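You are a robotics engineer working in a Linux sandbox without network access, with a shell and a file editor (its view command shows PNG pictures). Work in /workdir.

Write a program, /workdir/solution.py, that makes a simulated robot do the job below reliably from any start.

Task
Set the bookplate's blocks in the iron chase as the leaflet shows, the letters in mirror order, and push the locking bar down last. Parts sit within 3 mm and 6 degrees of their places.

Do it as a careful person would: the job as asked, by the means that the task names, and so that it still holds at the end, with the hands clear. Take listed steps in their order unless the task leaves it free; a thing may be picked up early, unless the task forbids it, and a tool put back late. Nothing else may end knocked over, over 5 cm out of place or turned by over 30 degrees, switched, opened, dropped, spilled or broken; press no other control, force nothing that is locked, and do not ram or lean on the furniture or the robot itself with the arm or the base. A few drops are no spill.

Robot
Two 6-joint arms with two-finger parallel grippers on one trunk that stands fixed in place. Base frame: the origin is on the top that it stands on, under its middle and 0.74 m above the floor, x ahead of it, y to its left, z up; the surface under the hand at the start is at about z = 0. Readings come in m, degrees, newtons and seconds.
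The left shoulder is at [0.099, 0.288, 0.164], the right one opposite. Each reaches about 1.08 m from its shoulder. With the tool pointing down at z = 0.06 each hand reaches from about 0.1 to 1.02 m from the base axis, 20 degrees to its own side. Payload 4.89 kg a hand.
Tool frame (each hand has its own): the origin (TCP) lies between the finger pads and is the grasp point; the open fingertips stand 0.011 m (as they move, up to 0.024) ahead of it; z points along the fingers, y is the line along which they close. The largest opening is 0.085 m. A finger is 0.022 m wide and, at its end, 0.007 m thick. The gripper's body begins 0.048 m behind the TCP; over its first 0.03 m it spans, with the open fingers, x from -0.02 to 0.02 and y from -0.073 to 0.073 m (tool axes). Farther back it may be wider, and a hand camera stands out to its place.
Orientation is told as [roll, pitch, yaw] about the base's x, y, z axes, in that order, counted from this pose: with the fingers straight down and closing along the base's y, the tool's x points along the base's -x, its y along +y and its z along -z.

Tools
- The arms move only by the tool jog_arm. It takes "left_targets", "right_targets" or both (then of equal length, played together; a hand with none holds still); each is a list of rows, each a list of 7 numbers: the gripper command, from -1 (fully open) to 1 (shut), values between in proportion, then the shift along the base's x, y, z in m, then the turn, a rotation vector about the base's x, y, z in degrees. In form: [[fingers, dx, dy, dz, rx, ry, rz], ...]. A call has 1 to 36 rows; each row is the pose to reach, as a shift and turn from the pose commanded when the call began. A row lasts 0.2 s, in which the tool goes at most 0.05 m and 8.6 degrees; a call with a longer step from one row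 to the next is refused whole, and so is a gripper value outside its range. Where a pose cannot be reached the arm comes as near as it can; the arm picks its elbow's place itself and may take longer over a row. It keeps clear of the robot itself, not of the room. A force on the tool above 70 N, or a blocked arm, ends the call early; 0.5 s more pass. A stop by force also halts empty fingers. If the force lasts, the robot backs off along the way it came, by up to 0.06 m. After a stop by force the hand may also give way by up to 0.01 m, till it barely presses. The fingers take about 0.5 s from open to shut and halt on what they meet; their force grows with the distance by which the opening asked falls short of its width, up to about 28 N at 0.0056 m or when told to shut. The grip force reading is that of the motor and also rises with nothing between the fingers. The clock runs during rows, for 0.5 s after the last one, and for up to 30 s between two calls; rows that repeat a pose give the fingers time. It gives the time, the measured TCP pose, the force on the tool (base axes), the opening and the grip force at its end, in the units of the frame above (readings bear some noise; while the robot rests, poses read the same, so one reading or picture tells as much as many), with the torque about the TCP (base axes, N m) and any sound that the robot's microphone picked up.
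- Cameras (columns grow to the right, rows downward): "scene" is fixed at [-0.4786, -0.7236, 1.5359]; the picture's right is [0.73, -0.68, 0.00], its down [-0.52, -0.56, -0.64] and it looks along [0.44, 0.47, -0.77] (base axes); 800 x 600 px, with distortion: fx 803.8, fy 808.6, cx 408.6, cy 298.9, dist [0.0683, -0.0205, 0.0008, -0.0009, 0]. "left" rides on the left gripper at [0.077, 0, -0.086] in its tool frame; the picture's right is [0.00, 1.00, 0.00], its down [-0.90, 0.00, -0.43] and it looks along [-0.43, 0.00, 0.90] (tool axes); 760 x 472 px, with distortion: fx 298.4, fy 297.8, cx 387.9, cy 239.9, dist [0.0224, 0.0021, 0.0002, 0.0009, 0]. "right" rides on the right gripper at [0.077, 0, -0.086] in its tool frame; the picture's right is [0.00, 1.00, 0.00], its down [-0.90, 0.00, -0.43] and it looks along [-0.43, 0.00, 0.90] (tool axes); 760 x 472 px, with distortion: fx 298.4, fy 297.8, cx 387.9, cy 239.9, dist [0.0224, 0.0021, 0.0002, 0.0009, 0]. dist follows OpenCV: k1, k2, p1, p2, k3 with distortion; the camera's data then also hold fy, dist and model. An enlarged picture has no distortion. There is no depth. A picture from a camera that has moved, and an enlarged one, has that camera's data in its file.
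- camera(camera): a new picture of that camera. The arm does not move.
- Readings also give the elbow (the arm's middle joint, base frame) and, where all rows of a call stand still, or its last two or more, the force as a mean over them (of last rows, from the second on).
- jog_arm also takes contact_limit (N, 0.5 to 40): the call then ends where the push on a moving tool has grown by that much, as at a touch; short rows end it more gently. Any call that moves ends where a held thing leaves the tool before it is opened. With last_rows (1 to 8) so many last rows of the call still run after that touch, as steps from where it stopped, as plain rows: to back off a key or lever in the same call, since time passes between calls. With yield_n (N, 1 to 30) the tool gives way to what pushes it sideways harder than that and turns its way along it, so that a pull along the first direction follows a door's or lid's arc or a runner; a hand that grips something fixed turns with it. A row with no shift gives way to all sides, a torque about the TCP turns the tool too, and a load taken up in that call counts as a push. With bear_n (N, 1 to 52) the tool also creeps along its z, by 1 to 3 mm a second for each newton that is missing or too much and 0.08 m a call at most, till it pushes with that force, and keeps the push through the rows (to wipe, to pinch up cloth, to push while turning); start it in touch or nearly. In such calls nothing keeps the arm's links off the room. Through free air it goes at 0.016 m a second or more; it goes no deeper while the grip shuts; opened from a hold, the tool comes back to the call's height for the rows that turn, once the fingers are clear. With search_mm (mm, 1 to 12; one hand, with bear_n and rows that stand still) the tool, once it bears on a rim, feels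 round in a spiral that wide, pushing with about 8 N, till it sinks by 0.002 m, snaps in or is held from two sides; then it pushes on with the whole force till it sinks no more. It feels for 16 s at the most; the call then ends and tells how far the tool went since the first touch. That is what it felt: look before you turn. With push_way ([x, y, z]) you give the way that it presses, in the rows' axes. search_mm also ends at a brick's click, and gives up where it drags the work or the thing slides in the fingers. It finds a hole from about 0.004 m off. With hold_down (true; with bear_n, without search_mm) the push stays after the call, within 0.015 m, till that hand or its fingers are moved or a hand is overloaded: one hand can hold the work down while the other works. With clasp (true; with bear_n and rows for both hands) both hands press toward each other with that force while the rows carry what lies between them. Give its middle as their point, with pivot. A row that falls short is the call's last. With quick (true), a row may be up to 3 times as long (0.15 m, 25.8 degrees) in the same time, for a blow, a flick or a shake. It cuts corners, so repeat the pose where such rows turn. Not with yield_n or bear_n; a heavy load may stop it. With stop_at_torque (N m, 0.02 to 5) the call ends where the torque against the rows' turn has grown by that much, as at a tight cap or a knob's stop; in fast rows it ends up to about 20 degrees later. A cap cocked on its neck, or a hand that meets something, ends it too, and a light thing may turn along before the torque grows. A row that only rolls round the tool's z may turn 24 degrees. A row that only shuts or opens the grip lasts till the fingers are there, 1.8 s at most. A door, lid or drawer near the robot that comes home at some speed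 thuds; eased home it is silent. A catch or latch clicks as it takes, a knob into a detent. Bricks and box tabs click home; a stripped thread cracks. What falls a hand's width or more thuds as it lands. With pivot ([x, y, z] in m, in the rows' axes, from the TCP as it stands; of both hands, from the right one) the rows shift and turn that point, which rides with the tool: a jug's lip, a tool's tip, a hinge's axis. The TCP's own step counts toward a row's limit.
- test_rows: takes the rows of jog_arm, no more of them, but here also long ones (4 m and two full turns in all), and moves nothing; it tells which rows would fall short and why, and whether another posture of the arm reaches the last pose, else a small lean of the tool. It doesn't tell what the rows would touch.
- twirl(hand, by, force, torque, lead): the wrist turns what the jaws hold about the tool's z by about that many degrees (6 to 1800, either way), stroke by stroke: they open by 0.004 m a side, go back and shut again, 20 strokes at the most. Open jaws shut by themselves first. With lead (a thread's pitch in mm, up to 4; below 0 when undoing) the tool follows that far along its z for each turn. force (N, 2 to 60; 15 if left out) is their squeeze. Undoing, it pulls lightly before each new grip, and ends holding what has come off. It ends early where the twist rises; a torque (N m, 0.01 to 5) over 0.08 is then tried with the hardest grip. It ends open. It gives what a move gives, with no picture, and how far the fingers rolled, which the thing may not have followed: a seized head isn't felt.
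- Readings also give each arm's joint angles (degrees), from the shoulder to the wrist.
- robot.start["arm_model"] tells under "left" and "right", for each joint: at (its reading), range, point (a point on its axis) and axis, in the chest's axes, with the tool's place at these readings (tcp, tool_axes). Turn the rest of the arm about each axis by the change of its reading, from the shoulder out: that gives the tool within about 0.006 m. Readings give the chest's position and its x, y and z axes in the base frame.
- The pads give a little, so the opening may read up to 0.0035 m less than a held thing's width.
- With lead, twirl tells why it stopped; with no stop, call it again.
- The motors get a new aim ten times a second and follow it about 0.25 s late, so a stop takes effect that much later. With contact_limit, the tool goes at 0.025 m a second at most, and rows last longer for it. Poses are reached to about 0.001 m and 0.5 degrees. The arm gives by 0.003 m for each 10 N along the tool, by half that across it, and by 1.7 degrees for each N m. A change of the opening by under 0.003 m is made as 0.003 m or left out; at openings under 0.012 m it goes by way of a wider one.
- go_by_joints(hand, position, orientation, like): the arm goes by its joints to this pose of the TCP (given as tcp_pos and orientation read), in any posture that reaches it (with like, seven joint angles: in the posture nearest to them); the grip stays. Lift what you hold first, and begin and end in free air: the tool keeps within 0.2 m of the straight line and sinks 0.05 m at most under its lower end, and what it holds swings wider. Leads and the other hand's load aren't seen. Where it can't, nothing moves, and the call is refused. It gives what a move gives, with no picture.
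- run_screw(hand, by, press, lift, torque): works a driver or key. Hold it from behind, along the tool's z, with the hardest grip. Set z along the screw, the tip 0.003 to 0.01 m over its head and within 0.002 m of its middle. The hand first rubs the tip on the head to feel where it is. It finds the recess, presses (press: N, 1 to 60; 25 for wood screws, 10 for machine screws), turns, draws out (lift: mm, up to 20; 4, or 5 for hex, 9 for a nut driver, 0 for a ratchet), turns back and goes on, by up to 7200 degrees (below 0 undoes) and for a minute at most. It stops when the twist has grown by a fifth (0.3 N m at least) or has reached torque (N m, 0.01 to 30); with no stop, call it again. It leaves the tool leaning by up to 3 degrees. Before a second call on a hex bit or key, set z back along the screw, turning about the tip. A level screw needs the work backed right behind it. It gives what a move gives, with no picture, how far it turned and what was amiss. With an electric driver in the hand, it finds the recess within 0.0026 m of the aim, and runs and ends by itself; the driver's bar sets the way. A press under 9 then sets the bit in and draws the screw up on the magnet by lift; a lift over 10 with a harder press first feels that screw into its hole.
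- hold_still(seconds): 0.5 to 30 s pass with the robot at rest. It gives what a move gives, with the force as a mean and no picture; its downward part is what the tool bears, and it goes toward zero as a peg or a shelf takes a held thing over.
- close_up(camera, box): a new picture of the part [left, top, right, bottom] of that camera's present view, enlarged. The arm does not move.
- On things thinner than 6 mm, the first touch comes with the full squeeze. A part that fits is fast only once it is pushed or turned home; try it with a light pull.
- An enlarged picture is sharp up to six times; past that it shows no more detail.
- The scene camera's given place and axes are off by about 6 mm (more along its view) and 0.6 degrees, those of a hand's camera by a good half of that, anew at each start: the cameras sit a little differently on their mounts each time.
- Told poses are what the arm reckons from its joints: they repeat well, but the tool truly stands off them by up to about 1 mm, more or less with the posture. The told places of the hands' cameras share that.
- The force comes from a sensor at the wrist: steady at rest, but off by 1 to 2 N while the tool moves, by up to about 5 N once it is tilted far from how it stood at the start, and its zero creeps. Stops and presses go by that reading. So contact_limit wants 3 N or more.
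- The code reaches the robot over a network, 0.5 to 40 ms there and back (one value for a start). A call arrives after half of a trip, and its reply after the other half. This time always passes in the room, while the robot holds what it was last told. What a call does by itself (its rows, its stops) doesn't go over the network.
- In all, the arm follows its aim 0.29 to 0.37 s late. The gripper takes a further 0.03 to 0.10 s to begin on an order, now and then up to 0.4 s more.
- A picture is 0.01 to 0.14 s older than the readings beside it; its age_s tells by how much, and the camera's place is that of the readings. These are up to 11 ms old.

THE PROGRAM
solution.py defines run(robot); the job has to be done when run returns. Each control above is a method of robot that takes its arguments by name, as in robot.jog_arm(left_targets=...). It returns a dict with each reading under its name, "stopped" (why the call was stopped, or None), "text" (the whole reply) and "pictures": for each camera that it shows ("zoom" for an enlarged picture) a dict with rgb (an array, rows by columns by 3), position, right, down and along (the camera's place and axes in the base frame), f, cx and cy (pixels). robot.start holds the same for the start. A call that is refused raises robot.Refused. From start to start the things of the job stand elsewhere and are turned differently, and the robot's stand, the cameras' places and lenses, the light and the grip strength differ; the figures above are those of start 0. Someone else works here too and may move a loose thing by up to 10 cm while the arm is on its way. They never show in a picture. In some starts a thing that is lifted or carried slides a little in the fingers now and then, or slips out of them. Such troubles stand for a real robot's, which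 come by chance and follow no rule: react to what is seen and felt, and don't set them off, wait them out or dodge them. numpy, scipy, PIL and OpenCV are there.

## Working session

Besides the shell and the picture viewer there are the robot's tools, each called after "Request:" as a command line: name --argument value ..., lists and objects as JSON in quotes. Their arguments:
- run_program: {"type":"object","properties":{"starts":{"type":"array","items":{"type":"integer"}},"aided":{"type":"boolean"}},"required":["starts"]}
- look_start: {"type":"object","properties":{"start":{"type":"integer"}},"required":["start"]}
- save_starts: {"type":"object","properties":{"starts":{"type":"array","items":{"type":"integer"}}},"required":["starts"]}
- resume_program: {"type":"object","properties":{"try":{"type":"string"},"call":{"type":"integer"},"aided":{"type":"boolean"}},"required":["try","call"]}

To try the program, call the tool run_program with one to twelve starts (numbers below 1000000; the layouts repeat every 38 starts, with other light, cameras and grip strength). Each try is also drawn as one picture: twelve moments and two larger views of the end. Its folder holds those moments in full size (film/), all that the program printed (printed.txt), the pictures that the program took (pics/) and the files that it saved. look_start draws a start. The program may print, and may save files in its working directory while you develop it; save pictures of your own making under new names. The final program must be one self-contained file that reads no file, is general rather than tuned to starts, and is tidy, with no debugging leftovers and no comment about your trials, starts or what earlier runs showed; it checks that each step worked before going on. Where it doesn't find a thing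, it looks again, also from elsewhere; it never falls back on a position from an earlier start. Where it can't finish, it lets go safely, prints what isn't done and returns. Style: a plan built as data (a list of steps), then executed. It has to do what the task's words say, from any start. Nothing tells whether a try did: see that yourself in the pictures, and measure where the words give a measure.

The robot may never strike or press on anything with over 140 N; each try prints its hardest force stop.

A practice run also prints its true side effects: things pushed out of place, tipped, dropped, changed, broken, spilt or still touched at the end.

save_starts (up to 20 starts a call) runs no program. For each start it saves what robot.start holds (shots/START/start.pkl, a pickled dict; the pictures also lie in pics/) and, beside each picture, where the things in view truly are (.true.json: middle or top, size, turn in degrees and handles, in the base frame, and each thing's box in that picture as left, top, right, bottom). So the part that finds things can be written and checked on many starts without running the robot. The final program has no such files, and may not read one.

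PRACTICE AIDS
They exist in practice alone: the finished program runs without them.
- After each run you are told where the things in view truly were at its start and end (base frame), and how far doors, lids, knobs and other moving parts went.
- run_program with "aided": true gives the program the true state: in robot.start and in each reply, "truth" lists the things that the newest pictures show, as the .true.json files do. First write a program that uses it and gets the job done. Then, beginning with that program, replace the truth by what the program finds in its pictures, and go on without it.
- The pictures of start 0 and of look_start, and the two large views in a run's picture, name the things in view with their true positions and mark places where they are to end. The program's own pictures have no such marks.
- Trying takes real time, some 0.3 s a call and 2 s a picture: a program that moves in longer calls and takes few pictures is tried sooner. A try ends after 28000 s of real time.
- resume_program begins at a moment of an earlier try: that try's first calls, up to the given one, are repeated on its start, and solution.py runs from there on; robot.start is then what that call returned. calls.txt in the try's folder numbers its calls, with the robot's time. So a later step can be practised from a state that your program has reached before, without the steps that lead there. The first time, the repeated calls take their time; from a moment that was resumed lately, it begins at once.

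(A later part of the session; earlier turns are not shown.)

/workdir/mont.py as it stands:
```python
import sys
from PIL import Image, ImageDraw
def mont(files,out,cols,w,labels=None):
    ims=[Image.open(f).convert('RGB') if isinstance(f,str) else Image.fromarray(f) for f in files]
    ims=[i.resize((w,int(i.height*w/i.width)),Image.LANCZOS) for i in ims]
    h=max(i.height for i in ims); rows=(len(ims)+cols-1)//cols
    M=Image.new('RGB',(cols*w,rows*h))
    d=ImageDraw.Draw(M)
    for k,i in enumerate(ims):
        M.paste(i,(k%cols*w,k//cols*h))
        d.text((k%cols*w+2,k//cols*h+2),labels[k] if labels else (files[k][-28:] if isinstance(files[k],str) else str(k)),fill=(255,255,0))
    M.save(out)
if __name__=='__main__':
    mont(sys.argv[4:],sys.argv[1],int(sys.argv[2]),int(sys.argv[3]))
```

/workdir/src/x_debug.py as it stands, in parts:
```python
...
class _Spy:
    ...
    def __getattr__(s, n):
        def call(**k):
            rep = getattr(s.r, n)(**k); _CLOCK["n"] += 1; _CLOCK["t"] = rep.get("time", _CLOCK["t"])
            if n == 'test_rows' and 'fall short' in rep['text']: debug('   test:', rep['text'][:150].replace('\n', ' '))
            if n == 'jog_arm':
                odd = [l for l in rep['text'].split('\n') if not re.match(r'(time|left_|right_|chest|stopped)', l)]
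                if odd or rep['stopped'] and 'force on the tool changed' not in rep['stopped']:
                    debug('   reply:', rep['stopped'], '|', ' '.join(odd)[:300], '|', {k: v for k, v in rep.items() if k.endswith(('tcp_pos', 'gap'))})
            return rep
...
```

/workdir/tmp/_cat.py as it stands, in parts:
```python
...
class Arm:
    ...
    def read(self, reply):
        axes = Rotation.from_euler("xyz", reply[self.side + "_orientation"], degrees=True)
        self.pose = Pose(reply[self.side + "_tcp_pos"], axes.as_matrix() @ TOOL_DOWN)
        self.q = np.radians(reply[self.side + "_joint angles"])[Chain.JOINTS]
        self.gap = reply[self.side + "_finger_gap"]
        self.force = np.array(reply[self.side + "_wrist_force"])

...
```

```bash
cd /workdir && python3 - <<'E'
import re
s=open('src/x_debug.py').read()
s=s.replace("""if not re.match(r'(time|left_|right_|chest|stopped)', l)]""","""if not re.match(r'(time|left_|right_|chest|stopped)', l) and 'joints allow' not in l and l.strip()]""")
open('src/x_debug.py','w').write(s)
E
ls runs | tail -12; ls runs/016_start0 | head -50; grep -v "reply: None\|test:" runs/016_start0/printed.txt | cut -c1-170 | tail -150 | head -110
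```

```text
012_start10
013_start10
014_start0
014_start1
014_start10
015_start10
016_start0
016_start1
016_start10
016_start20
016_start3
016_start5
calls.txt
film
film.png
k1009_proof.jpg
k1015_proof.jpg
k1027_hand_R.jpg
k1042_proof.jpg
k1048_proof.jpg
k1064_hand_I.jpg
k1079_proof.jpg
k1085_proof.jpg
k1236_hand_S.jpg
k1252_proof.jpg
k1258_proof.jpg
k1270_hand_bar.jpg
k1316_hand_bar.jpg
k1367_hand_bar.jpg
k1417_hand_bar.jpg
k1468_hand_bar.jpg
k1519_hand_bar.jpg
k1570_hand_bar.jpg
k1621_hand_bar.jpg
k166_hand_flower.jpg
k1672_hand_bar.jpg
k181_proof.jpg
k193_hand_fern.jpg
k210_proof.jpg
k262_hand_flower.jpg
k278_proof.jpg
k290_hand_strip.jpg
k313_proof.jpg
k402_hand_E.jpg
k417_proof.jpg
k429_hand_X.jpg
k444_proof.jpg
k460_hand_space.jpg
k507_hand_space.jpg
k554_hand_space.jpg
k592_hover_space.jpg
k631_hand_space.jpg
k646_proof.jpg
k658_hand_L.jpg
k673_proof.jpg
k679_proof.jpg
k691_hand_I.jpg
k741_hand_I.jpg
k791_hand_I.jpg
k841_hand_I.jpg
k891_hand_I.jpg
k941_hand_I.jpg
1032 1668    reply: stopped in row 15 (left hand): the force on the tool changed by as much as was asked; the commanded pose now lies on the row's line, as far along as t
1032 1668   bump [0. 1. 0.] True [1.9 1.2 2.9] [-1.1  1.  -1.4]
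1034 1671    reply: stopped in row 7 (left hand): the force on the tool changed by as much as was asked; the commanded pose now lies on the row's line, as far along as th
1034 1671   bump [-0. -0. -1.] True [1.8 1.3 1. ] [-1.   1.7 -0.9]
1042 1677 chase [0.2 0.6 0.1] -0.06 fit 0.88
1042 1677   proof False space [1. 3. 0.] [0. 0. 0.] fit 1.00 like 0.84
1042 1677   proof True R [0.8 0.5 1.4] [-0.4 -0.6 -0.3] fit 0.69 like 0.84
1048 1682 chase [ 0.2 -0.   0.3] 0.02 fit 0.93
1055 1704 hover I [-0.  -0.4  0.5] [-0.3 -1.   0.3] fit 0.90 like 0.82/0.68
1057 1709 gripped I gap 34.0 of 34.0 [-0.2 -0.4  1. ]
1063 1714 chase [-0.8 -0.4 -0. ] 0.25 fit 0.83
1064 1714 in hand slid * I [ 0.1 -0.4  0.7] [-0.  -0.9  0.3] fit 0.85 like 0.85
1067 1723    reply: stopped in row 19 (right hand): the force on the tool changed by as much as was asked; the commanded pose now lies on the row's line, as far along as 
1067 1723   bump [1. 0. 0.] True [ 2.7 -3.9  3.6] [0.8 1.6 0.6]
1069 1727    reply: stopped in row 13 (right hand): the force on the tool changed by as much as was asked; the commanded pose now lies on the row's line, as far along as 
1069 1727   bump [0. 1. 0.] True [2.5 0.7 3.4] [-0.4  0.4  0.7]
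1071 1730    reply: stopped in row 8 (right hand): the force on the tool changed by as much as was asked; the commanded pose now lies on the row's line, as far along as t
1071 1730   bump [-0. -0. -1.] True [2.3 0.7 0.6] [0.3 0.2 1.2]
1079 1737 chase [0.2 0.2 0.8] 0.04 fit 0.97
1079 1737   proof False space [1. 3. 0.] [0. 0. 0.] fit 1.00 like 0.83
1079 1737   proof True I [1.1 0.4 0.2] [ 0.7  2.4 -0.4] fit 0.65 like 0.72
1085 1741 chase [-0.1 -0.1  0.7] -0.02 fit 0.95
1092 1762 hover S [-0.4 -0.3 -1.1] [-0.1  0.1 -0.1] fit 0.76 like 0.83/0.75
1094 1767 gripped S gap 34.0 of 34.0 [ 0.   1.2 -0.6]
1100 1774 chase [ 1.  -0.7 -0.2] -0.88 fit 0.45
Trying again: the chase is no longer where it was
1106 1783    reply: stopped in row 15 (left hand): the force on the tool changed by as much as was asked; the commanded pose now lies on the row's line, as far along as t
1106 1783 put down S [280. 220.  18.] True [0.6 0.2 0.9]
1134 1835 seen S [280.2 219.9  18.2] yaw -76.0 tilt 0.0 flat 1 like 0.72 fit 0.68 score 639 [('S', 0, 525)] 2
1137 1840 hover S [-0.7  0.4 -0.5] [ 0.7  0.1 -0. ] fit 0.78 like 0.66/0.72
1139 1845 gripped S gap 34.0 of 34.0 [-0.9  1.2 -0.8]
1145 1850 chase [ 1.  -1.3 -0.2] -1.46 fit 0.46
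Trying again: the chase is no longer where it was
1151 1858    reply: stopped in row 16 (left hand): the force on the tool changed by as much as was asked; the commanded pose now lies on the row's line, as far along as t
1151 1858 put down S [280. 220.  18.] True [ 0.3 -0.6  0.1]
1179 1906 seen S [280.1 219.   18.5] yaw -75.9 tilt 0.0 flat 1 like 0.70 fit 0.68 score 627 [('S', 0, 520)] 2
1182 1911 hover S [-0.9  0.4 -0.1] [ 0.3  0.1 -0.3] fit 0.67 like 0.59/0.70
1184 1916 gripped S gap 34.0 of 34.0 [-0.6  1.2 -0.1]
1190 1921 chase [ 0.7 -1.  -0.2] -1.27 fit 0.44
Trying again: the chase is no longer where it was
1196 1929    reply: stopped in row 13 (left hand): the force on the tool changed by as much as was asked; the commanded pose now lies on the row's line, as far along as t
1196 1929 put down S [280. 220.  18.] True [ 0.5 -0.5  4.1]
1224 1980 seen S [280.1 219.9  18.8] yaw -75.4 tilt 0.0 flat 1 like 0.70 fit 0.65 score 618 [('S', 0, 504)] 2
1227 1984 hover S [-1.   0.1 -0.2] [-0.5 -0.5 -0.9] fit 0.62 like 0.58/0.70
1229 1989 gripped S gap 34.0 of 34.0 [-0.1  0.6 -0.2]
1235 1994 chase [ 1.2 -0.8 -0.3] -0.78 fit 0.52
1236 1994 in hand slid * S [-0.3  0.5 -1.8] [0.  1.4 0.3] fit 0.69 like 0.59
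1239 2001    reply: stopped in row 16 (left hand): the force on the tool changed by as much as was asked; the commanded pose now lies on the row's line, as far along as t
1239 2001   bump [1. 0. 0.] True [ 1.5 -3.5 15.3] [-0.8  2.9 -0.8]
1242 2008    reply: stopped in row 13 (left hand): the force on the tool changed by as much as was asked; the commanded pose now lies on the row's line, as far along as t
1242 2008   bump [0. 1. 0.] True [0.9 1.3 2.3] [-1.5  0.9 -0.7]
1244 2012    reply: stopped in row 10 (left hand): the force on the tool changed by as much as was asked; the commanded pose now lies on the row's line, as far along as t
1244 2012   bump [-0. -0. -1.] True [ 0.5  1.1 -0.8] [-0.7  0.3  0.2]
1252 2019 chase [-0.8  1.1 -0.2] 0.47 fit 0.84
1252 2019   proof False space [1. 3. 0.] [0. 0. 0.] fit 1.00 like 0.83
1252 2019   proof True S [1.6 0.4 0.7] [ 0.3  1.5 -0.8] fit 0.65 like 0.79
1258 2023 chase [ 0.2 -0.   0.2] 0.05 fit 0.91
1261 2026 hover bar [ 0.5 -0.6 -0.3] [ 0.5 -0.3 -0.7] fit 0.87 like 0.82/0.87
1263 2031 gripped bar gap 15.6 of 16.0 [-0.5  0.6  0.5]
1269 2038 chase [ 0.2 -1.1 -0.3] 0.36 fit 0.62
1270 2038 in hand firm  bar [ 0.1 -1.  -0. ] [ 0.   0.  -0.5] fit 0.51 like 0.77
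1270 2038 in hand slid * bar [-0.3  0.6 -3.2] [ 0.7 -0.  -0.5] fit 0.94 like 0.82
1273 2047   bump [0. 1. 0.] False [-0.8  5.6 13.6] [-2.2 -0.3 -0.2]
Trying again: the bar block met nothing at its place
1279 2056    reply: stopped in row 18 (left hand): the force on the tool changed by as much as was asked; the commanded pose now lies on the row's line, as far along as t
1279 2056 put down bar [140. -80.   7.] True [ 0.6 -0.  -1.1]
1303 2093 seen bar [136.9 -81.7   6.7] yaw 104.3 tilt 0.0 flat 1 like 0.87 fit 0.97 score 4496 [('bar', 90, 3054)] 2
1307 2101 hover bar [-0.2 -0.5  0.1] [-0.1  0.  -0.1] fit 0.98 like 0.89/0.87
1309 2106 gripped bar gap 15.6 of 16.0 [-0.3  0.2  1.9]
1315 2111 chase [-0.7  0.7  0.2] -0.13 fit 0.95
1316 2111 in hand firm * bar [ 0.3 -0.5 -0. ] [-0.  -0.  -0.3] fit 0.98 like 0.88
1316 2111 in hand slid  bar [ 0.3 -0.7 -0.4] [-0.7  0.  -0.3] fit 0.98 like 0.89
1319 2120   bump [0. 1. 0.] False [ 0.7  6.  14. ] [-2.6 -0.7  1.5]
Trying again: the bar block met nothing at its place
1325 2128    reply: stopped in row 15 (right hand): the force on the tool changed by as much as was asked; the commanded pose now lies on the row's line, as far along as 
1325 2128 put down bar [140. -80.   7.] True [ 0.3 -0.   1.2]
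1354 2181 seen bar [135.1 -81.2   7.1] yaw 104.4 tilt 0.0 flat 1 like 0.89 fit 0.97 score 4548 [('bar', 90, 3087)] 2
1358 2189 hover bar [ 0.1 -0.4 -0.3] [-0.1  0.  -0.1] fit 0.98 like 0.90/0.89
1360 2194 gripped bar gap 15.6 of 16.0 [ 0.2 -0.8  0.9]
1366 2199 chase [0.1 0.  0.3] -0.03 fit 0.96
1367 2199 in hand firm * bar [ 0.4 -0.4 -0. ] [ 0.  -0.  -0.2] fit 0.98 like 0.85
1367 2199 in hand slid  bar [ 0.4 -0.5 -0.3] [-0.3  0.  -0.2] fit 0.98 like 0.86
1369 2202    reply: stopped in row 9 (right hand): the force on the tool changed by as much as was asked; the commanded pose now lies on the row's line, as far along as t
1369 2202   blocked [ 0.8 -5.  16.1] [0.2 0.  1.2]
Trying again: something is in the way of the bar block
1375 2210    reply: stopped in row 13 (right hand): the force on the tool changed by as much as was asked; the commanded pose now lies on the row's line, as far along as 
1375 2210 put down bar [140. -80.   7.] True [-0.2  0.2  4.8]
1404 2266 seen bar [140.  -79.9   7.1] yaw 102.9 tilt 0.0 flat 1 like 0.89 fit 0.96 score 4529 [('bar', 111, 3078)] 2
1408 2274 hover bar [-0.3 -0.2 -0.5] [-0.3  0.  -0.1] fit 0.98 like 0.89/0.89
1410 2278 gripped bar gap 15.6 of 16.0 [ 0.2 -0.3  1.6]
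1416 2283 chase [-0.1 -0.   0.2] 0.05 fit 0.96
1417 2283 in hand firm * bar [ 0.5  0.3 -0. ] [-0.  -0.   0.1] fit 0.88 like 0.84
1417 2283 in hand slid  bar [ 0.2 -0.1 -0.7] [-1.  -0.   0.1] fit 0.98 like 0.87
1420 2292   bump [0. 1. 0.] False [-0.   5.8 14.8] [-1.1 -0.4  1.6]
Trying again: the bar block met nothing at its place
1426 2301    reply: stopped in row 15 (right hand): the force on the tool changed by as much as was asked; the commanded pose now lies on the row's line, as far along as 
1426 2301 put down bar [140. -80.   7.] True [-0.   0.2  1.4]
1455 2358 seen bar [133.6 -81.6   7. ] yaw 104.4 tilt 0.0 flat 1 like 0.90 fit 0.99 score 4598 [('bar', 90, 3079)] 2
1459 2365 hover bar [-0.3 -0.4 -0.3] [-0.1  0.1 -0.1] fit 0.98 like 0.89/0.90
1461 2370 gripped bar gap 15.6 of 16.0 [ 0.  -0.8  2.1]
1467 2375 chase [0.  0.1 0.3] -0.01 fit 0.96
1468 2375 in hand firm * bar [ 0.  -0.1 -0. ] [-0.  -0.  -0.3] fit 0.87 like 0.87
1468 2375 in hand slid  bar [ 0.5 -0.6 -0.9] [-1.   0.  -0.3] fit 0.98 like 0.89
1471 2384   bump [0. 1. 0.] False [-0.4  5.4 14.8] [-1.8 -0.2  0.9]
Trying again: the bar block met nothing at its place
1477 2392    reply: stopped in row 15 (right hand): the force on the tool changed by as much as was asked; the commanded pose now lies on the row's line, as far along as 
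1477 2392 put down bar [140. -80.   7.] True [-0.3  0.4  1.7]
1506 2446 seen bar [135.2 -81.3   7. ] yaw 104.3 tilt 0.0 flat 1 like 0.89 fit 0.99 score 4583 [('bar', 90, 3105)] 2
1510 2454 hover bar [-0.4 -0.5 -0.1] [-0.2 -0.  -0.1] fit 0.98 like 0.85/0.89
1512 2458 gripped bar gap 15.6 of 16.0 [ 0.3 -0.4  0.8]
```

```bash
cd /workdir && cat > lg <<'E'
#!/bin/bash
# lg RUN [from_call] [to_call]
awk -v a=${2:-0} -v b=${3:-99999} '{ if ($1 ~ /^[0-9]+$/) n=$1; if (n>=a && n<=b) print }' runs/$1/printed.txt | grep -v "reply: None | the\|reply: None | \(left\|right\)\|joints allow.*None\|test:\|force on the tool changed\|reply: None" | cut -c1-${W:-150} | grep -v '^ *$'
E
chmod +x lg; ./lg 016_start0 430 1010 | grep -v "chase \[\|hover\|gripped"
```

```text
 432  664   bump [1. 0. 0.] True [-0.3 -3.   3. ] [-1.   1.2 -0.2]
 434  668   bump [0. 1. 0.] True [-0.5  1.4  2.9] [-1.5  0.2 -0.5]
 436  672   bump [-0. -0. -1.] True [-0.5  1.2  0.7] [-0.1  0.1  0.1]
 444  678   proof True X [-0.3  0.4  1.6] [ 0.2 -4.3 -0.6] fit 0.70 like 0.79
 460  713 in hand firm  space [ 0.3 -0.6 -0. ] [-0.  -0.   0.4] fit 0.52 like -0.05
 460  713 in hand slid * space [ 1.4 -0.3 -2.3] [-0.  -2.8  0.5] fit 0.94 like -0.00
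Trying again: the space block has slid in the fingers
 466  721 put down space [140. -80.  10.] True [-0.1  0.5  0.5]
 494  776 seen space [140.3 -80.2   9.9] yaw 104.0 tilt 0.0 flat 1 like 0.53 fit 0.74 score 409 [('space', 90, 255)] 2
 507  791 in hand firm  space [ 0.4 -0.6 -0. ] [ 0.  -0.   0.2] fit 0.51 like -0.12
 507  791 in hand slid * space [ 1.7 -0.3 -2.5] [-0.  -2.2  0.3] fit 0.95 like -0.08
Trying again: the space block has slid in the fingers
 513  799 put down space [140. -80.  10.] True [-0.1  0.   0.6]
 541  849 seen space [140.2 -80.8   9.9] yaw 103.5 tilt 0.0 flat 1 like 0.54 fit 0.76 score 414 [('space', 90, 276)] 2
 554  864 in hand firm  space [ 1.6 -0.5 -0. ] [-0.  -0.   0.8] fit 0.62 like -0.09
 554  864 in hand slid * space [ 2.5 -0.3 -2. ] [-0.  -2.9  1. ] fit 0.95 like -0.06
Trying again: the space block has slid in the fingers
 560  872 put down space [140. -80.  10.] True [ 0.3 -0.2  0.1]
 588  924 seen space [140.6 -81.4   9.9] yaw 104.3 tilt 0.0 flat 1 like 0.53 fit 0.74 score 410 [('space', 90, 247)] 2
Trying again: the space block no longer lies where it did
 619  984 seen space [143.3 -16.5   9.9] yaw 94.7 tilt 0.0 flat 1 like 0.60 fit 0.65 score 443 [('space', 90, 321)] 2
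 631  998 in hand firm  space [ 0.  0. -0.] [ 0.  -0.   0.1] fit 0.65 like 0.73
 631  998 in hand slid * space [-0.4  0.  -1.3] [ 0.   1.4 -0. ] fit 0.98 like 0.76
 634 1006   bump [1. 0. 0.] True [ 0.2 -3.7  2.9] [-0.1  1.   0.4]
 636 1010   bump [0. 1. 0.] True [0.1 0.7 2.8] [-1.1 -0.2  0.7]
 638 1014   bump [-0. -0. -1.] True [-0.2  0.9 -1.1] [-0.3 -0.4  1.4]
 646 1020   proof True space [0. 3. 0.] [0. 0. 0.] fit 1.00 like 0.89
 658 1037 in hand slid * L [ 0.8 -0.2  0.2] [ 0.  -0.7  0. ] fit 0.90 like 0.88
 661 1045   bump [1. 0. 0.] True [ 1.2 -3.9  2.6] [-0.3  0.9  1.1]
 663 1049   bump [0. 1. 0.] True [0.9 0.7 2.8] [-1.4 -0.1  1.3]
 665 1052   bump [-0. -0. -1.] True [0.9 0.6 0.8] [ 0.  -0.4  1.9]
 673 1059   proof False space [1. 3. 0.] [0. 0. 0.] fit 1.00 like 0.83
 673 1059   proof True L [0.9 0.5 0.9] [ 1.1 -2.6  0.4] fit 0.66 like 0.79
 691 1079 in hand slid * I [-1.4  0.3  0.7] [-0.  13.5 -0. ] fit 0.72 like 0.60
Trying again: the I block has slid in the fingers
 697 1088 put down I [140. -80.  10.] True [-0.4  0.1  0.2]
 725 1137 seen I [139.6 -79.9  10.3] yaw 103.7 tilt 0.0 flat 1 like 0.68 fit 0.75 score 475 [('L', 1, 195)] 2
 741 1169 in hand slid * I [-1.   0.5 -2.7] [-0.  12.5 -0.2] fit 0.72 like 0.58
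Trying again: the I block has slid in the fingers
 747 1178 put down I [400. 100.  10.] True [ 0.5 -0.3  1.7]
 775 1229 seen I [400.3  99.2  10.9] yaw 104.7 tilt 0.0 flat 1 like 0.77 fit 0.77 score 543 [('L', 0, 234)] 2
 791 1261 in hand slid * I [-0.8  0.2 -0.3] [-0.  13.2  0. ] fit 0.71 like 0.60
Trying again: the I block has slid in the fingers
 797 1270 put down I [140. -80.  10.] True [0.1 0.  0.7]
 825 1325 seen I [140.4 -80.2  10.4] yaw 104.3 tilt 0.0 flat 1 like 0.67 fit 0.68 score 465 [('L', 0, 182)] 2
 841 1357 in hand slid * I [-1.7  0.6 -2.6] [-0.   9.6 -0. ] fit 0.68 like 0.69
Trying again: the I block has slid in the fingers
 847 1366 put down I [400. 100.  10.] True [-0.2 -0.5  1.3]
 875 1415 seen I [399.4  99.3  10.6] yaw 104.1 tilt 0.0 flat 1 like 0.79 fit 0.78 score 561 [('L', 0, 244)] 2
 891 1447 in hand slid * I [-2.1  0.3 -0.1] [-0.  19.2 -0.2] fit 0.70 like 0.60
Trying again: the I block has slid in the fingers
 897 1456 put down I [140. -80.  10.] True [ 0.1 -0.2  0.2]
 925 1508 seen I [140.2 -80.   10.1] yaw 104.1 tilt 0.0 flat 1 like 0.68 fit 0.82 score 482 [('L', 0, 179)] 2
 941 1540 in hand slid * I [-1.7  0.4 -1.2] [-0.   7.1 -0.4] fit 0.71 like 0.69
 944 1548   bump [1. 0. 0.] True [-1.2 -3.5  2.9] [-0.5  2.  -0.8]
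 946 1552   bump [0. 1. 0.] True [-1.2  1.5  2.5] [-1.1  1.3 -0.7]
 948 1555   bump [-0. -0. -1.] True [-1.4  1.5  0.5] [-0.6  0.6 -0.8]
 956 1562   proof False space [1. 3. 0.] [0. 0. 0.] fit 1.00 like 0.83
 956 1562   proof True I [1.4 0.7 1.9] [ 1.1 -2.2  0.1] fit 0.67 like 0.79
 963 1566 restage rightings B left lean 30 [0. 0. 1.] left 0 askew False
 974 1592 put down B [400. 140.  10.] True [-0.  0.  8.]
 982 1598 seen B [401.5 137.8  10.5] yaw -163.8 tilt 0.0 flat 1 like 0.83 fit 0.80 score 947 [('E', 0, 720)] 2
 994 1613 in hand slid * B [-0.1 -0.2  0.5] [-0.   0.2 -0.1] fit 0.67 like 0.51
 997 1621   bump [1. 0. 0.] True [ 0.8 -3.9  2.6] [-0.8  2.5 -0.5]
 999 1625   bump [0. 1. 0.] True [0.6 0.4 3.4] [-1.8  0.8 -1. ]
1001 1628   bump [-0. -0. -1.] True [0.5 0.7 0.6] [-0.3  0.6 -0.7]
1009 1635   proof False space [1. 3. 0.] [0. 0. 0.] fit 1.00 like 0.84
1009 1635   proof True B [1.4 0.5 1.5] [ 1.3 -0.6 -0.3] fit 0.75 like 0.81
```

View /workdir/runs/016_start0/k1258_proof.jpg

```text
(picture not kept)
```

```bash
cd /workdir && grep -n "bar" runs/016_start5/printed.txt | head -3; W=200 ./lg 016_start5 600 | grep -v "chase \[" | tail -70; ls runs/016_start5 runs/016_start5/film | tail -30
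```

```text
59: 117  193 seen bar [ 156.7 -280.3   12.1] yaw 160.2 tilt 3.9 flat 0 like 0.93 fit 0.74 score 3771 [('bar', 90, 2342)] 2
71: 141  216 seen strip [ 268.5 -215.4   14.8] yaw 103.4 tilt 0.0 flat 1 like 0.61 fit 0.77 score 1989 [('bar', 94, -1482)] 2
575: 699 1120 hover bar [-0.5  1.3 -0.3] [-0.4  0.3  0.3] fit 0.85 like 0.87/0.93
 672 1071   bump [1. 0. 0.] True [ 2.6 -3.9 15.1] [-3.5  0.2  0.2]
 675 1078   bump [0. 1. 0.] True [1.7 0.3 3.2] [-0.9 -0.4  0. ]
 677 1082   bump [-0. -0. -1.] True [ 1.9  0.4 -0.6] [-1.8  0.5  1.1]
 685 1088   proof False space [1. 3. 0.] [0. 0. 0.] fit 1.00 like 0.86
 685 1088   proof True S [1.4 0.4 0.3] [-0.1  3.   0.6] fit 0.64 like 0.73
 699 1120 hover bar [-0.5  1.3 -0.3] [-0.4  0.3  0.3] fit 0.85 like 0.87/0.93
 701 1125 gripped bar gap 15.6 of 16.0 [ 0.3  0.1 -0.1]
Trying again: the chase is no longer where it was
 713 1140 put down bar [ 340. -140.   15.] True [ 0.2 -0.3  0.8]
 737 1177 seen bar [ 339.4 -139.7   15.4] yaw 7.2 tilt 0.0 flat 1 like 0.84 fit 0.93 score 4199 [('bar', 98, 3020)] 2
 740 1181 hover bar [ 0.4  0.  -0.4] [ 0.8  0.  -0. ] fit 0.91 like 0.88/0.84
 742 1186 gripped bar gap 15.6 of 16.0 [-0.9 -0.6  0.3]
 749 1191 in hand firm * bar [ 0.  -0.4 -0. ] [ 0. -0.  0.] fit 0.79 like 0.88
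 749 1191 in hand slid  bar [ 0.1  0.8 -2.1] [-0.9  0.   0. ] fit 0.98 like 0.95
 752 1200   bump [0. 1. 0.] True [-0.2  5.  13.6] [-1.4 -0.8 -0.3]
 755 1205   blocked [-3.8  3.8 10.8] [-0.6  0.   0.4]
Trying again: something is in the way of the bar block
 761 1214 put down bar [ 340. -140.   15.] True [0.3 0.  2.1]
 789 1268 seen bar [ 340.6 -147.    15.1] yaw 6.5 tilt 0.0 flat 1 like 0.85 fit 0.94 score 4228 [('bar', 80, 3028)] 2
 792 1272 hover bar [-0.5  0.2 -0.4] [0.7 0.1 0. ] fit 0.91 like 0.85/0.85
 794 1278 gripped bar gap 15.6 of 16.0 [-1.   0.1  1.2]
 801 1283 in hand firm * bar [ 0.4 -0.1 -0. ] [ 0.  -0.   0.2] fit 0.87 like 0.91
 801 1283 in hand slid  bar [-0.5  0.7 -1.6] [-0.8  0.   0.2] fit 0.98 like 0.95
 804 1292   bump [0. 1. 0.] False [-0.3  5.  14.5] [ 0.  -2.2  0.3]
Trying again: the bar block met nothing at its place
 810 1301 put down bar [ 320. -140.   15.] True [-0.1 -0.3  1.4]
 838 1351 seen bar [ 319.5 -145.6   15.1] yaw 6.4 tilt 0.0 flat 1 like 0.87 fit 0.93 score 4250 [('bar', 95, 2924)] 2
 841 1355 hover bar [-0.2  0.2 -0.4] [0.7 0.1 0. ] fit 0.91 like 0.86/0.87
 843 1360 gripped bar gap 15.6 of 16.0 [-0.3 -0.2  0.9]
 850 1365 in hand firm * bar [ 0.2 -0.4 -0. ] [-0. -0. -0.] fit 0.88 like 0.91
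 850 1365 in hand slid  bar [-0.4  0.2 -1. ] [-1. -0. -0.] fit 0.98 like 0.94
 853 1373   bump [0. 1. 0.] True [ 0.1  2.3 14. ] [-0.6 -1.   0.1]
 857 1382   bump [1. 0. 0.] True [0.8 1.8 9.1] [-0.8 -0.1  0.2]
 859 1386   levelled True [-0.1  1.9  7. ] [-0.7  0.7  0.1]
 860 1388   bump [-0. -0. -1.] True [0.  1.9 7. ] [-0.8  0.8 -0.1]
 861 1389   bump [-0. -0. -1.] True [0.  1.9 7. ] [-0.6  0.8  0. ]
 865 1401   press 4 True tip z 53.6 [-0.9  0.   0.9]
 866 1402   press 10 True tip z 53.2 [-1.1  0.4  0.3]
 867 1406   press 20 True tip z 52.3 [-0.1  0.4  0.3]
 868 1410   press 40 False tip z 47.8 [-5.7 -4.1 24.8]
Trying again: the arm fell short
 896 1463 seen bar [323.6  -1.4  15.2] yaw 6.5 tilt 4.4 flat 0 like 0.79 fit 0.37 score 3322 [('bar', 90, 2885)] 2
 899 1468 hover bar [-0.3  1.3  0. ] [-0.1 -0.  -0.3] fit 0.53 like 0.93/0.79
 901 1473 gripped bar gap 15.6 of 16.0 [ 1.6 -1.3  1.2]
 902 1474    reply: stopped in row 3 (right hand): the held thing left the tool; the commanded pose is now the measured one | right joints allow a turn about the tool's z of: [220.0, -120.0] | {'left_
Trying again: stopped in row 3 (right hand): the held thing left the tool; the commanded pose is now the measured one
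 929 1528 seen bar [323.1  -1.8  13.2] yaw 5.7 tilt 0.0 flat 1 like 0.81 fit 0.29 score 3371 [('bar', 90, 2866)] 2
 932 1532 hover bar [-0.4  1.2  0.1] [-0.   0.1 -0.8] fit 0.33 like 0.90/0.81
 934 1537 gripped bar gap 15.6 of 16.0 [0.5 0.6 1.9]
 935 1538    reply: stopped in row 3 (right hand): the held thing left the tool; the commanded pose is now the measured one | right joints allow a turn about the tool's z of: [220.0, -120.0] | {'left_
Trying again: stopped in row 3 (right hand): the held thing left the tool; the commanded pose is now the measured one
 962 1588 seen bar [321.6  -2.1  13.3] yaw 5.9 tilt 0.0 flat 1 like 0.80 fit 0.34 score 3404 [('bar', 90, 2861)] 2
 965 1592 hover bar [ 1.5 -1.1  0.3] [-0.1 -0.   0.2] fit 0.49 like 0.58/0.80
 967 1597 gripped bar gap 16.0 of 16.0 [0.9 0.4 1.5]
 968 1598    reply: stopped in row 4 (right hand): the held thing left the tool; the commanded pose is now the measured one | right joints allow a turn about the tool's z of: [40.0, -300.0] | {'left_t
Trying again: stopped in row 4 (right hand): the held thing left the tool; the commanded pose is now the measured one
 995 1650 seen bar [322.5  -4.2  13.1] yaw 4.2 tilt 0.0 flat 1 like 0.79 fit 0.10 score 3143 [('bar', 90, 2858)] 2
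 995 1650 nothing at [318.7  -2.5  16. ]
1021 1704 seen bar [322.3  -2.4  13.2] yaw 5.5 tilt 0.0 flat 1 like 0.84 fit 0.37 score 3489 [('bar', 95, 2977)] 2
1024 1708 hover bar [-0.4  0.5  0.2] [-0.1  0.2 -0. ] fit 0.26 like 0.84/0.84
1026 1713 gripped bar gap 16.0 of 16.0 [-0.2 -0.4  1.3]
1027 1714    reply: stopped in row 4 (right hand): the held thing left the tool; the commanded pose is now the measured one | right joints allow a turn about the tool's z of: [220.0, -120.0] | {'left_
Trying again: stopped in row 4 (right hand): the held thing left the tool; the commanded pose is now the measured one
1050 1746 seen bar [321.5  -2.4  14. ] yaw 5.7 tilt 8.8 flat 0 like 0.87 fit 0.36 score 3631 [('bar', 90, 2842)] 2
1057 1768 hover bar [-0.3  0.4 -0.1] [-0.   0.1 -0. ] fit 0.35 like 0.84/0.87
1059 1773 gripped bar gap 15.6 of 16.0 [0.4 0.1 1.6]
1060 1774    reply: stopped in row 4 (right hand): the held thing left the tool; the commanded pose is now the measured one | right joints allow a turn about the tool's z of: [230.0, -110.0] | {'left_
Trying again: stopped in row 4 (right hand): the held thing left the tool; the commanded pose is now the measured one
Not set: bar
1064 1786 END cpu 128 wall 2128
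k512_hand_R.jpg
k557_hand_R.jpg
k572_proof.jpg
k578_proof.jpg
k594_hand_I.jpg
k609_proof.jpg
k615_proof.jpg
k669_hand_S.jpg
k685_proof.jpg
k691_proof.jpg
k749_hand_bar.jpg
k801_hand_bar.jpg
k850_hand_bar.jpg
pics
printed.txt
solution.py

runs/016_start5/film:
00_0s.png
01_54s.png
02_109s.png
03_181s.png
04_284s.png
05_438s.png
06_607s.png
07_792s.png
08_981s.png
09_1211s.png
10_1499s.png
11_1786s.png
```

```bash
cd /workdir && ls runs/016_start5/pics | tail -8; sed -n 862,872p runs/016_start5/calls.txt | cut -c1-250; grep -a "^ 86[0-9]" runs/016_start5/printed.txt | cut -c1-500; python3 -c "
from PIL import Image
im=Image.open('runs/016_start5/film.png'); print(im.size)"
```

```text
982_zoom.json
982_zoom.png
989_zoom.json
989_zoom.png
992_zoom.json
992_zoom.png
995_zoom.json
995_zoom.png
862 1390.7 s jog_arm
863 1392.2 s jog_arm
864 1393.6 s jog_arm
865 1400.6 s jog_arm
866 1402.5 s jog_arm
867 1405.7 s jog_arm
868 1410.0 s jog_arm
869 1411.0 s jog_arm
870 1412.1 s jog_arm
871 1412.2 s test_rows
872 1415.7 s jog_arm
 860 1388    reply: stopped in row 5 (right hand): the force on the tool changed by as much as was asked; the commanded pose now lies on the row's line, as far along as the tool got | right joints allow a turn about the tool's z of: [230.0, -120.0] | {'left_tcp_pos': [-0.2822, 0.7269, 0.4998], 'left_finger_gap': 0.0852, 'right_tcp_pos': [0.325, 0.001, 0.0663], 'right_finger_gap': 0.0156}
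 860 1388   bump [-0. -0. -1.] True [0.  1.9 7. ] [-0.8  0.8 -0.1]
 861 1389    reply: stopped in row 6 (right hand): the force on the tool changed by as much as was asked; the commanded pose now lies on the row's line, as far along as the tool got | right joints allow a turn about the tool's z of: [230.0, -120.0] | {'left_tcp_pos': [-0.2822, 0.7269, 0.4997], 'left_finger_gap': 0.0852, 'right_tcp_pos': [0.325, 0.001, 0.0663], 'right_finger_gap': 0.0156}
 861 1389   bump [-0. -0. -1.] True [0.  1.9 7. ] [-0.6  0.8  0. ]
 862 1391    reply: None | right joints allow a turn about the tool's z of: [230.0, -120.0] | {'left_tcp_pos': [-0.2822, 0.7269, 0.4998], 'left_finger_gap': 0.0852, 'right_tcp_pos': [0.325, 0.001, 0.0663], 'right_finger_gap': 0.0316}
 863 1392    reply: None | right joints allow a turn about the tool's z of: [230.0, -120.0] | {'left_tcp_pos': [-0.2822, 0.7269, 0.4998], 'left_finger_gap': 0.0852, 'right_tcp_pos': [0.325, 0.0008, 0.1017], 'right_finger_gap': 0.0316}
 864 1394    reply: None | right joints allow a turn about the tool's z of: [230.0, -120.0] | {'left_tcp_pos': [-0.2822, 0.7269, 0.4998], 'left_finger_gap': 0.0852, 'right_tcp_pos': [0.325, 0.0008, 0.1017], 'right_finger_gap': 0.0}
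 865 1401    reply: stopped in row 32 (right hand): the force on the tool changed by as much as was asked; the commanded pose now lies on the row's line, as far along as the tool got | right joints allow a turn about the tool's z of: [230.0, -120.0] | {'left_tcp_pos': [-0.2822, 0.7269, 0.4998], 'left_finger_gap': 0.0852, 'right_tcp_pos': [0.3253, 0.0011, 0.0775], 'right_finger_gap': 0.0}
 865 1401   press 4 True tip z 53.6 [-0.9  0.   0.9]
 866 1402    reply: stopped in row 7 (right hand): the force on the tool changed by as much as was asked; the commanded pose now lies on the row's line, as far along as the tool got | right joints allow a turn about the tool's z of: [230.0, -120.0] | {'left_tcp_pos': [-0.2822, 0.7269, 0.4998], 'left_finger_gap': 0.0852, 'right_tcp_pos': [0.3258, 0.0011, 0.0771], 'right_finger_gap': 0.0}
 866 1402   press 10 True tip z 53.2 [-1.1  0.4  0.3]
 867 1406    reply: stopped in row 14 (right hand): the force on the tool changed by as much as was asked; the commanded pose now lies on the row's line, as far along as the tool got | right joints allow a turn about the tool's z of: [230.0, -120.0] | {'left_tcp_pos': [-0.2822, 0.727, 0.4997], 'left_finger_gap': 0.0852, 'right_tcp_pos': [0.3261, 0.0013, 0.0762], 'right_finger_gap': 0.0}
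 867 1406   press 20 True tip z 52.3 [-0.1  0.4  0.3]
 868 1410    reply: None | right joints allow a turn about the tool's z of: [230.0, -120.0] | {'left_tcp_pos': [-0.2823, 0.7269, 0.4997], 'left_finger_gap': 0.0852, 'right_tcp_pos': [0.3257, 0.0011, 0.0717], 'right_finger_gap': 0.0}
 868 1410   press 40 False tip z 47.8 [-5.7 -4.1 24.8]
 869 1411    reply: None | right joints allow a turn about the tool's z of: [230.0, -120.0] | {'left_tcp_pos': [-0.2822, 0.7269, 0.4998], 'left_finger_gap': 0.0852, 'right_tcp_pos': [0.3252, 0.0008, 0.0971], 'right_finger_gap': 0.0}
(1280, 1000)
```

View /workdir/runs/016_start5/film.png

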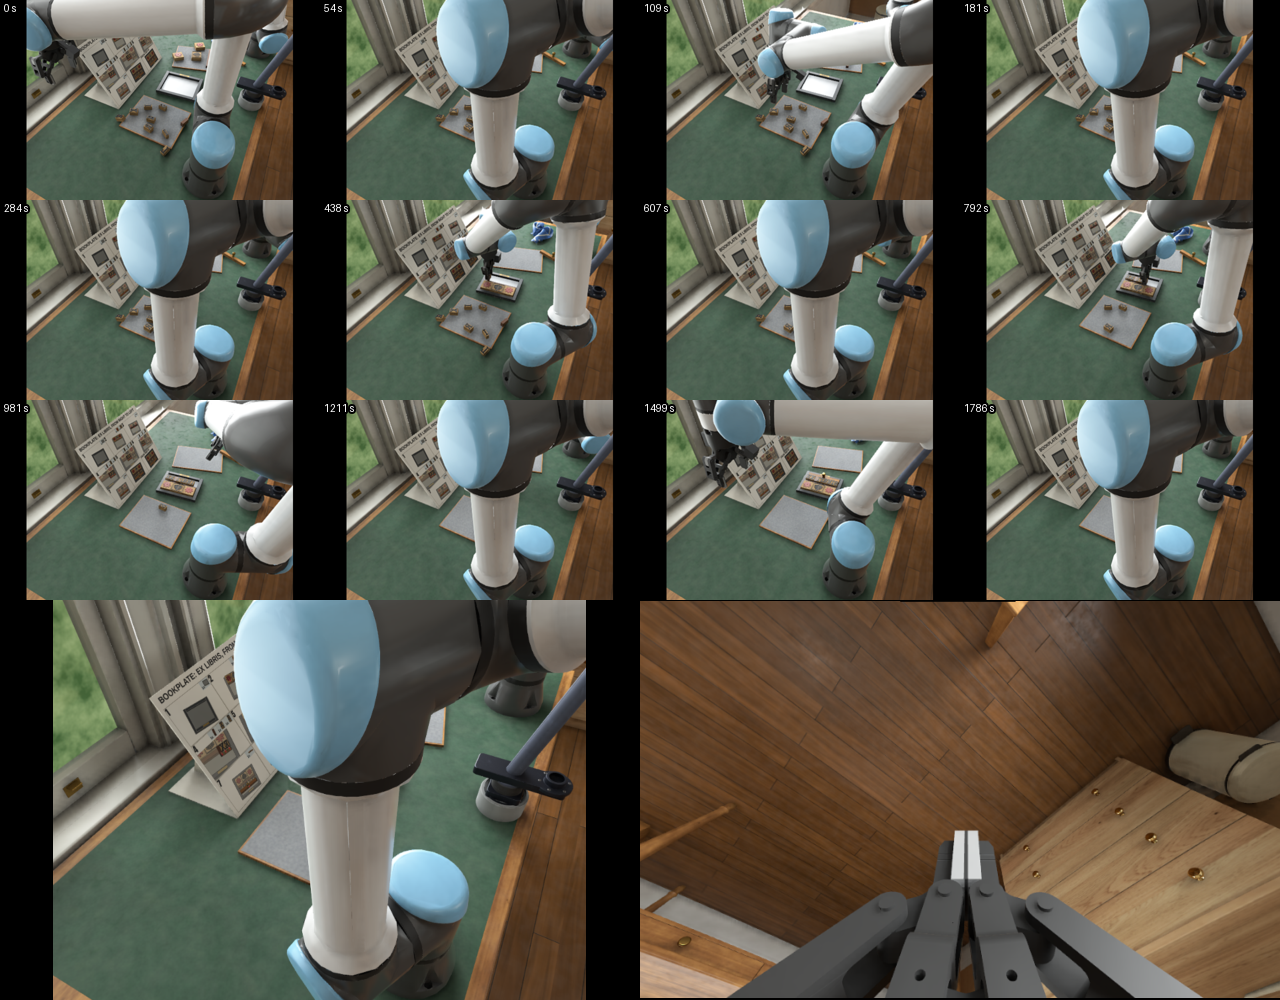

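```bash
cd /workdir && ls runs/016_start5/pics | grep png | sort -n | tail -14 | tr '\n' ' '; P=runs/016_start5/pics; python3 mont.py tmp/m.jpg 2 760 $(ls $P/*.png | awk -F/ '{print $NF}' | sort -n | awk -F_ '($1>=890 && $1<=899)|| ($1>=1044)' | head -6 | sed "s#^#$P/#")
```

```text
1062_zoom.png 1065_zoom.png 1073_zoom.png 1076_zoom.png 1083_zoom.png 1086_zoom.png 1089_zoom.png 1096_zoom.png 1099_zoom.png 1106_zoom.png 1109_zoom.png 1112_zoom.png 1115_zoom.png 1123_zoom.png 
```

View /workdir/tmp/m.jpg

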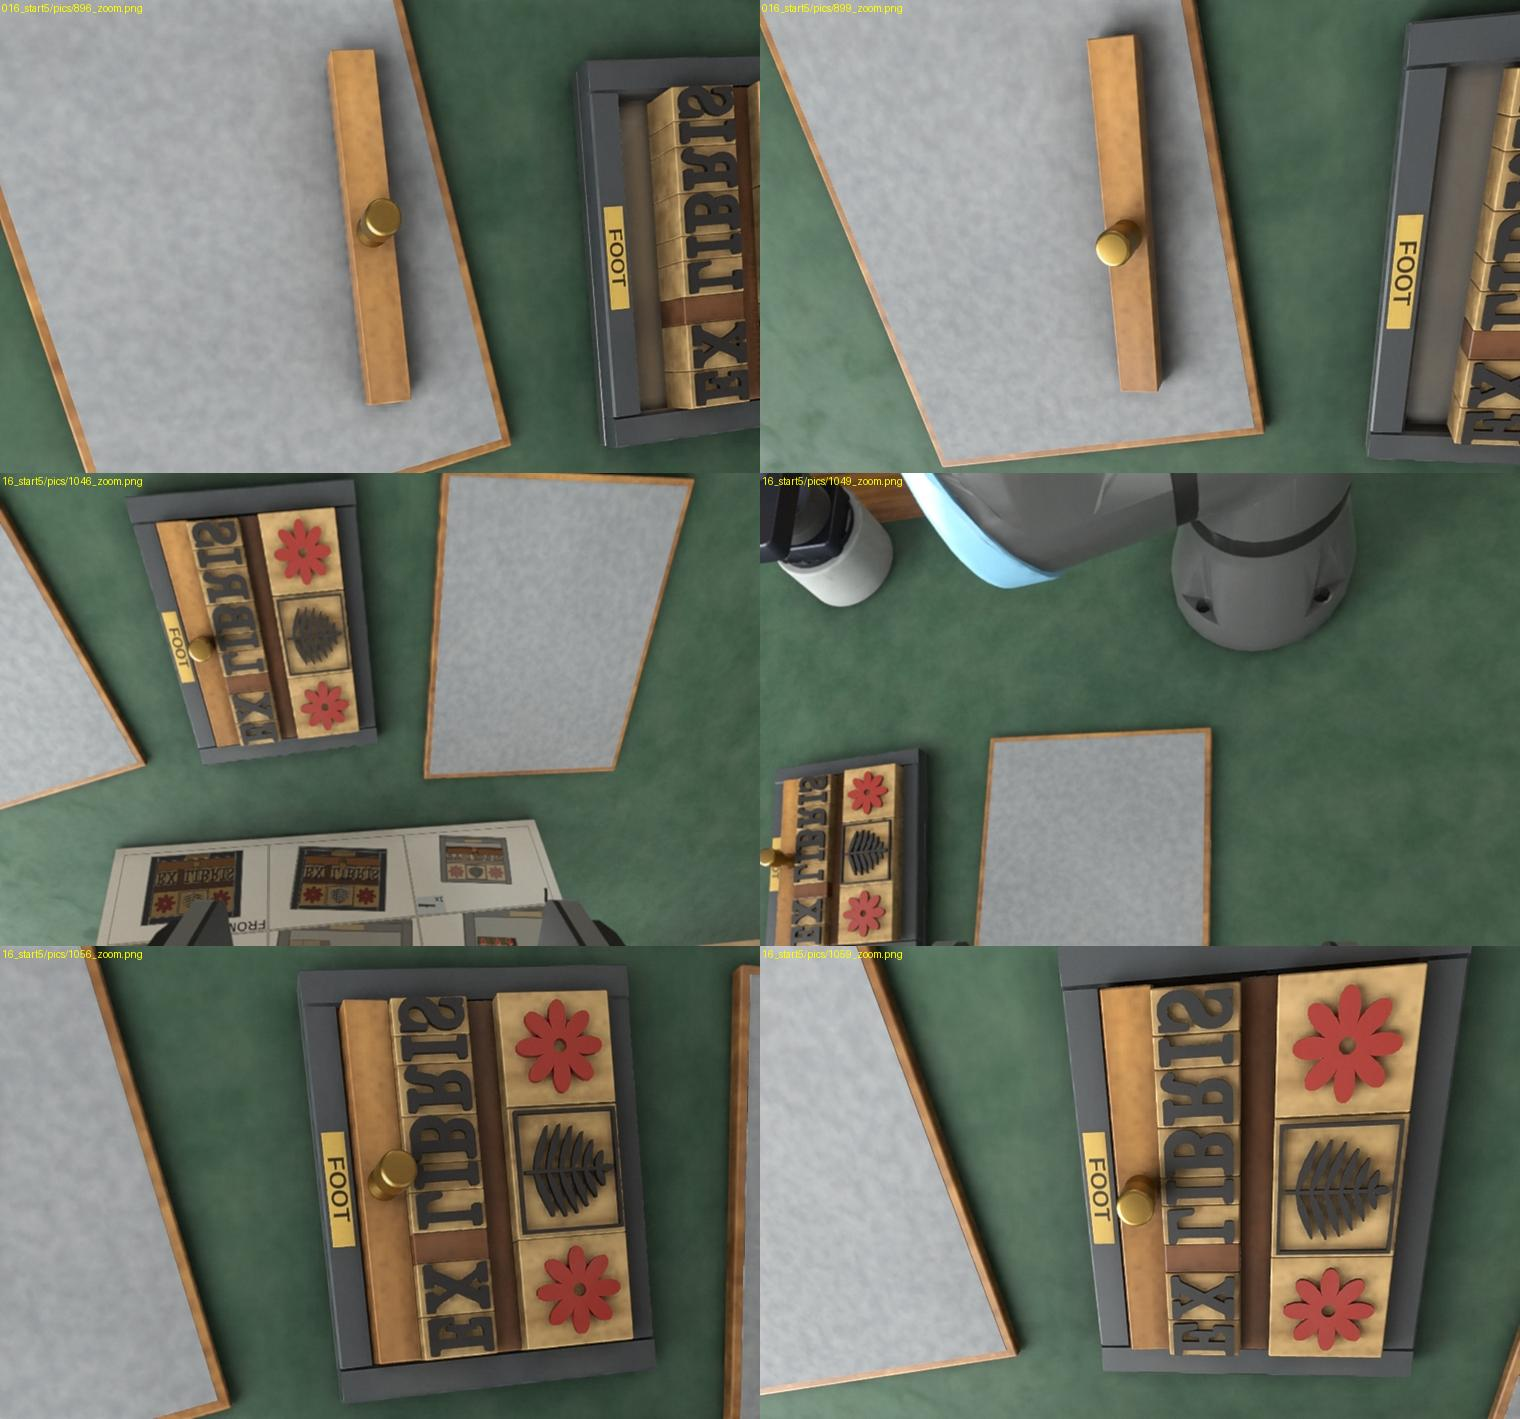

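```bash
cd /workdir && R=runs/016_start0; python3 mont.py tmp/m.jpg 3 600 $R/k460_hand_space.jpg $R/k631_hand_space.jpg $R/k691_hand_I.jpg $R/k891_hand_I.jpg $R/k1064_hand_I.jpg $R/k1236_hand_S.jpg
```

```text
(no output)
```

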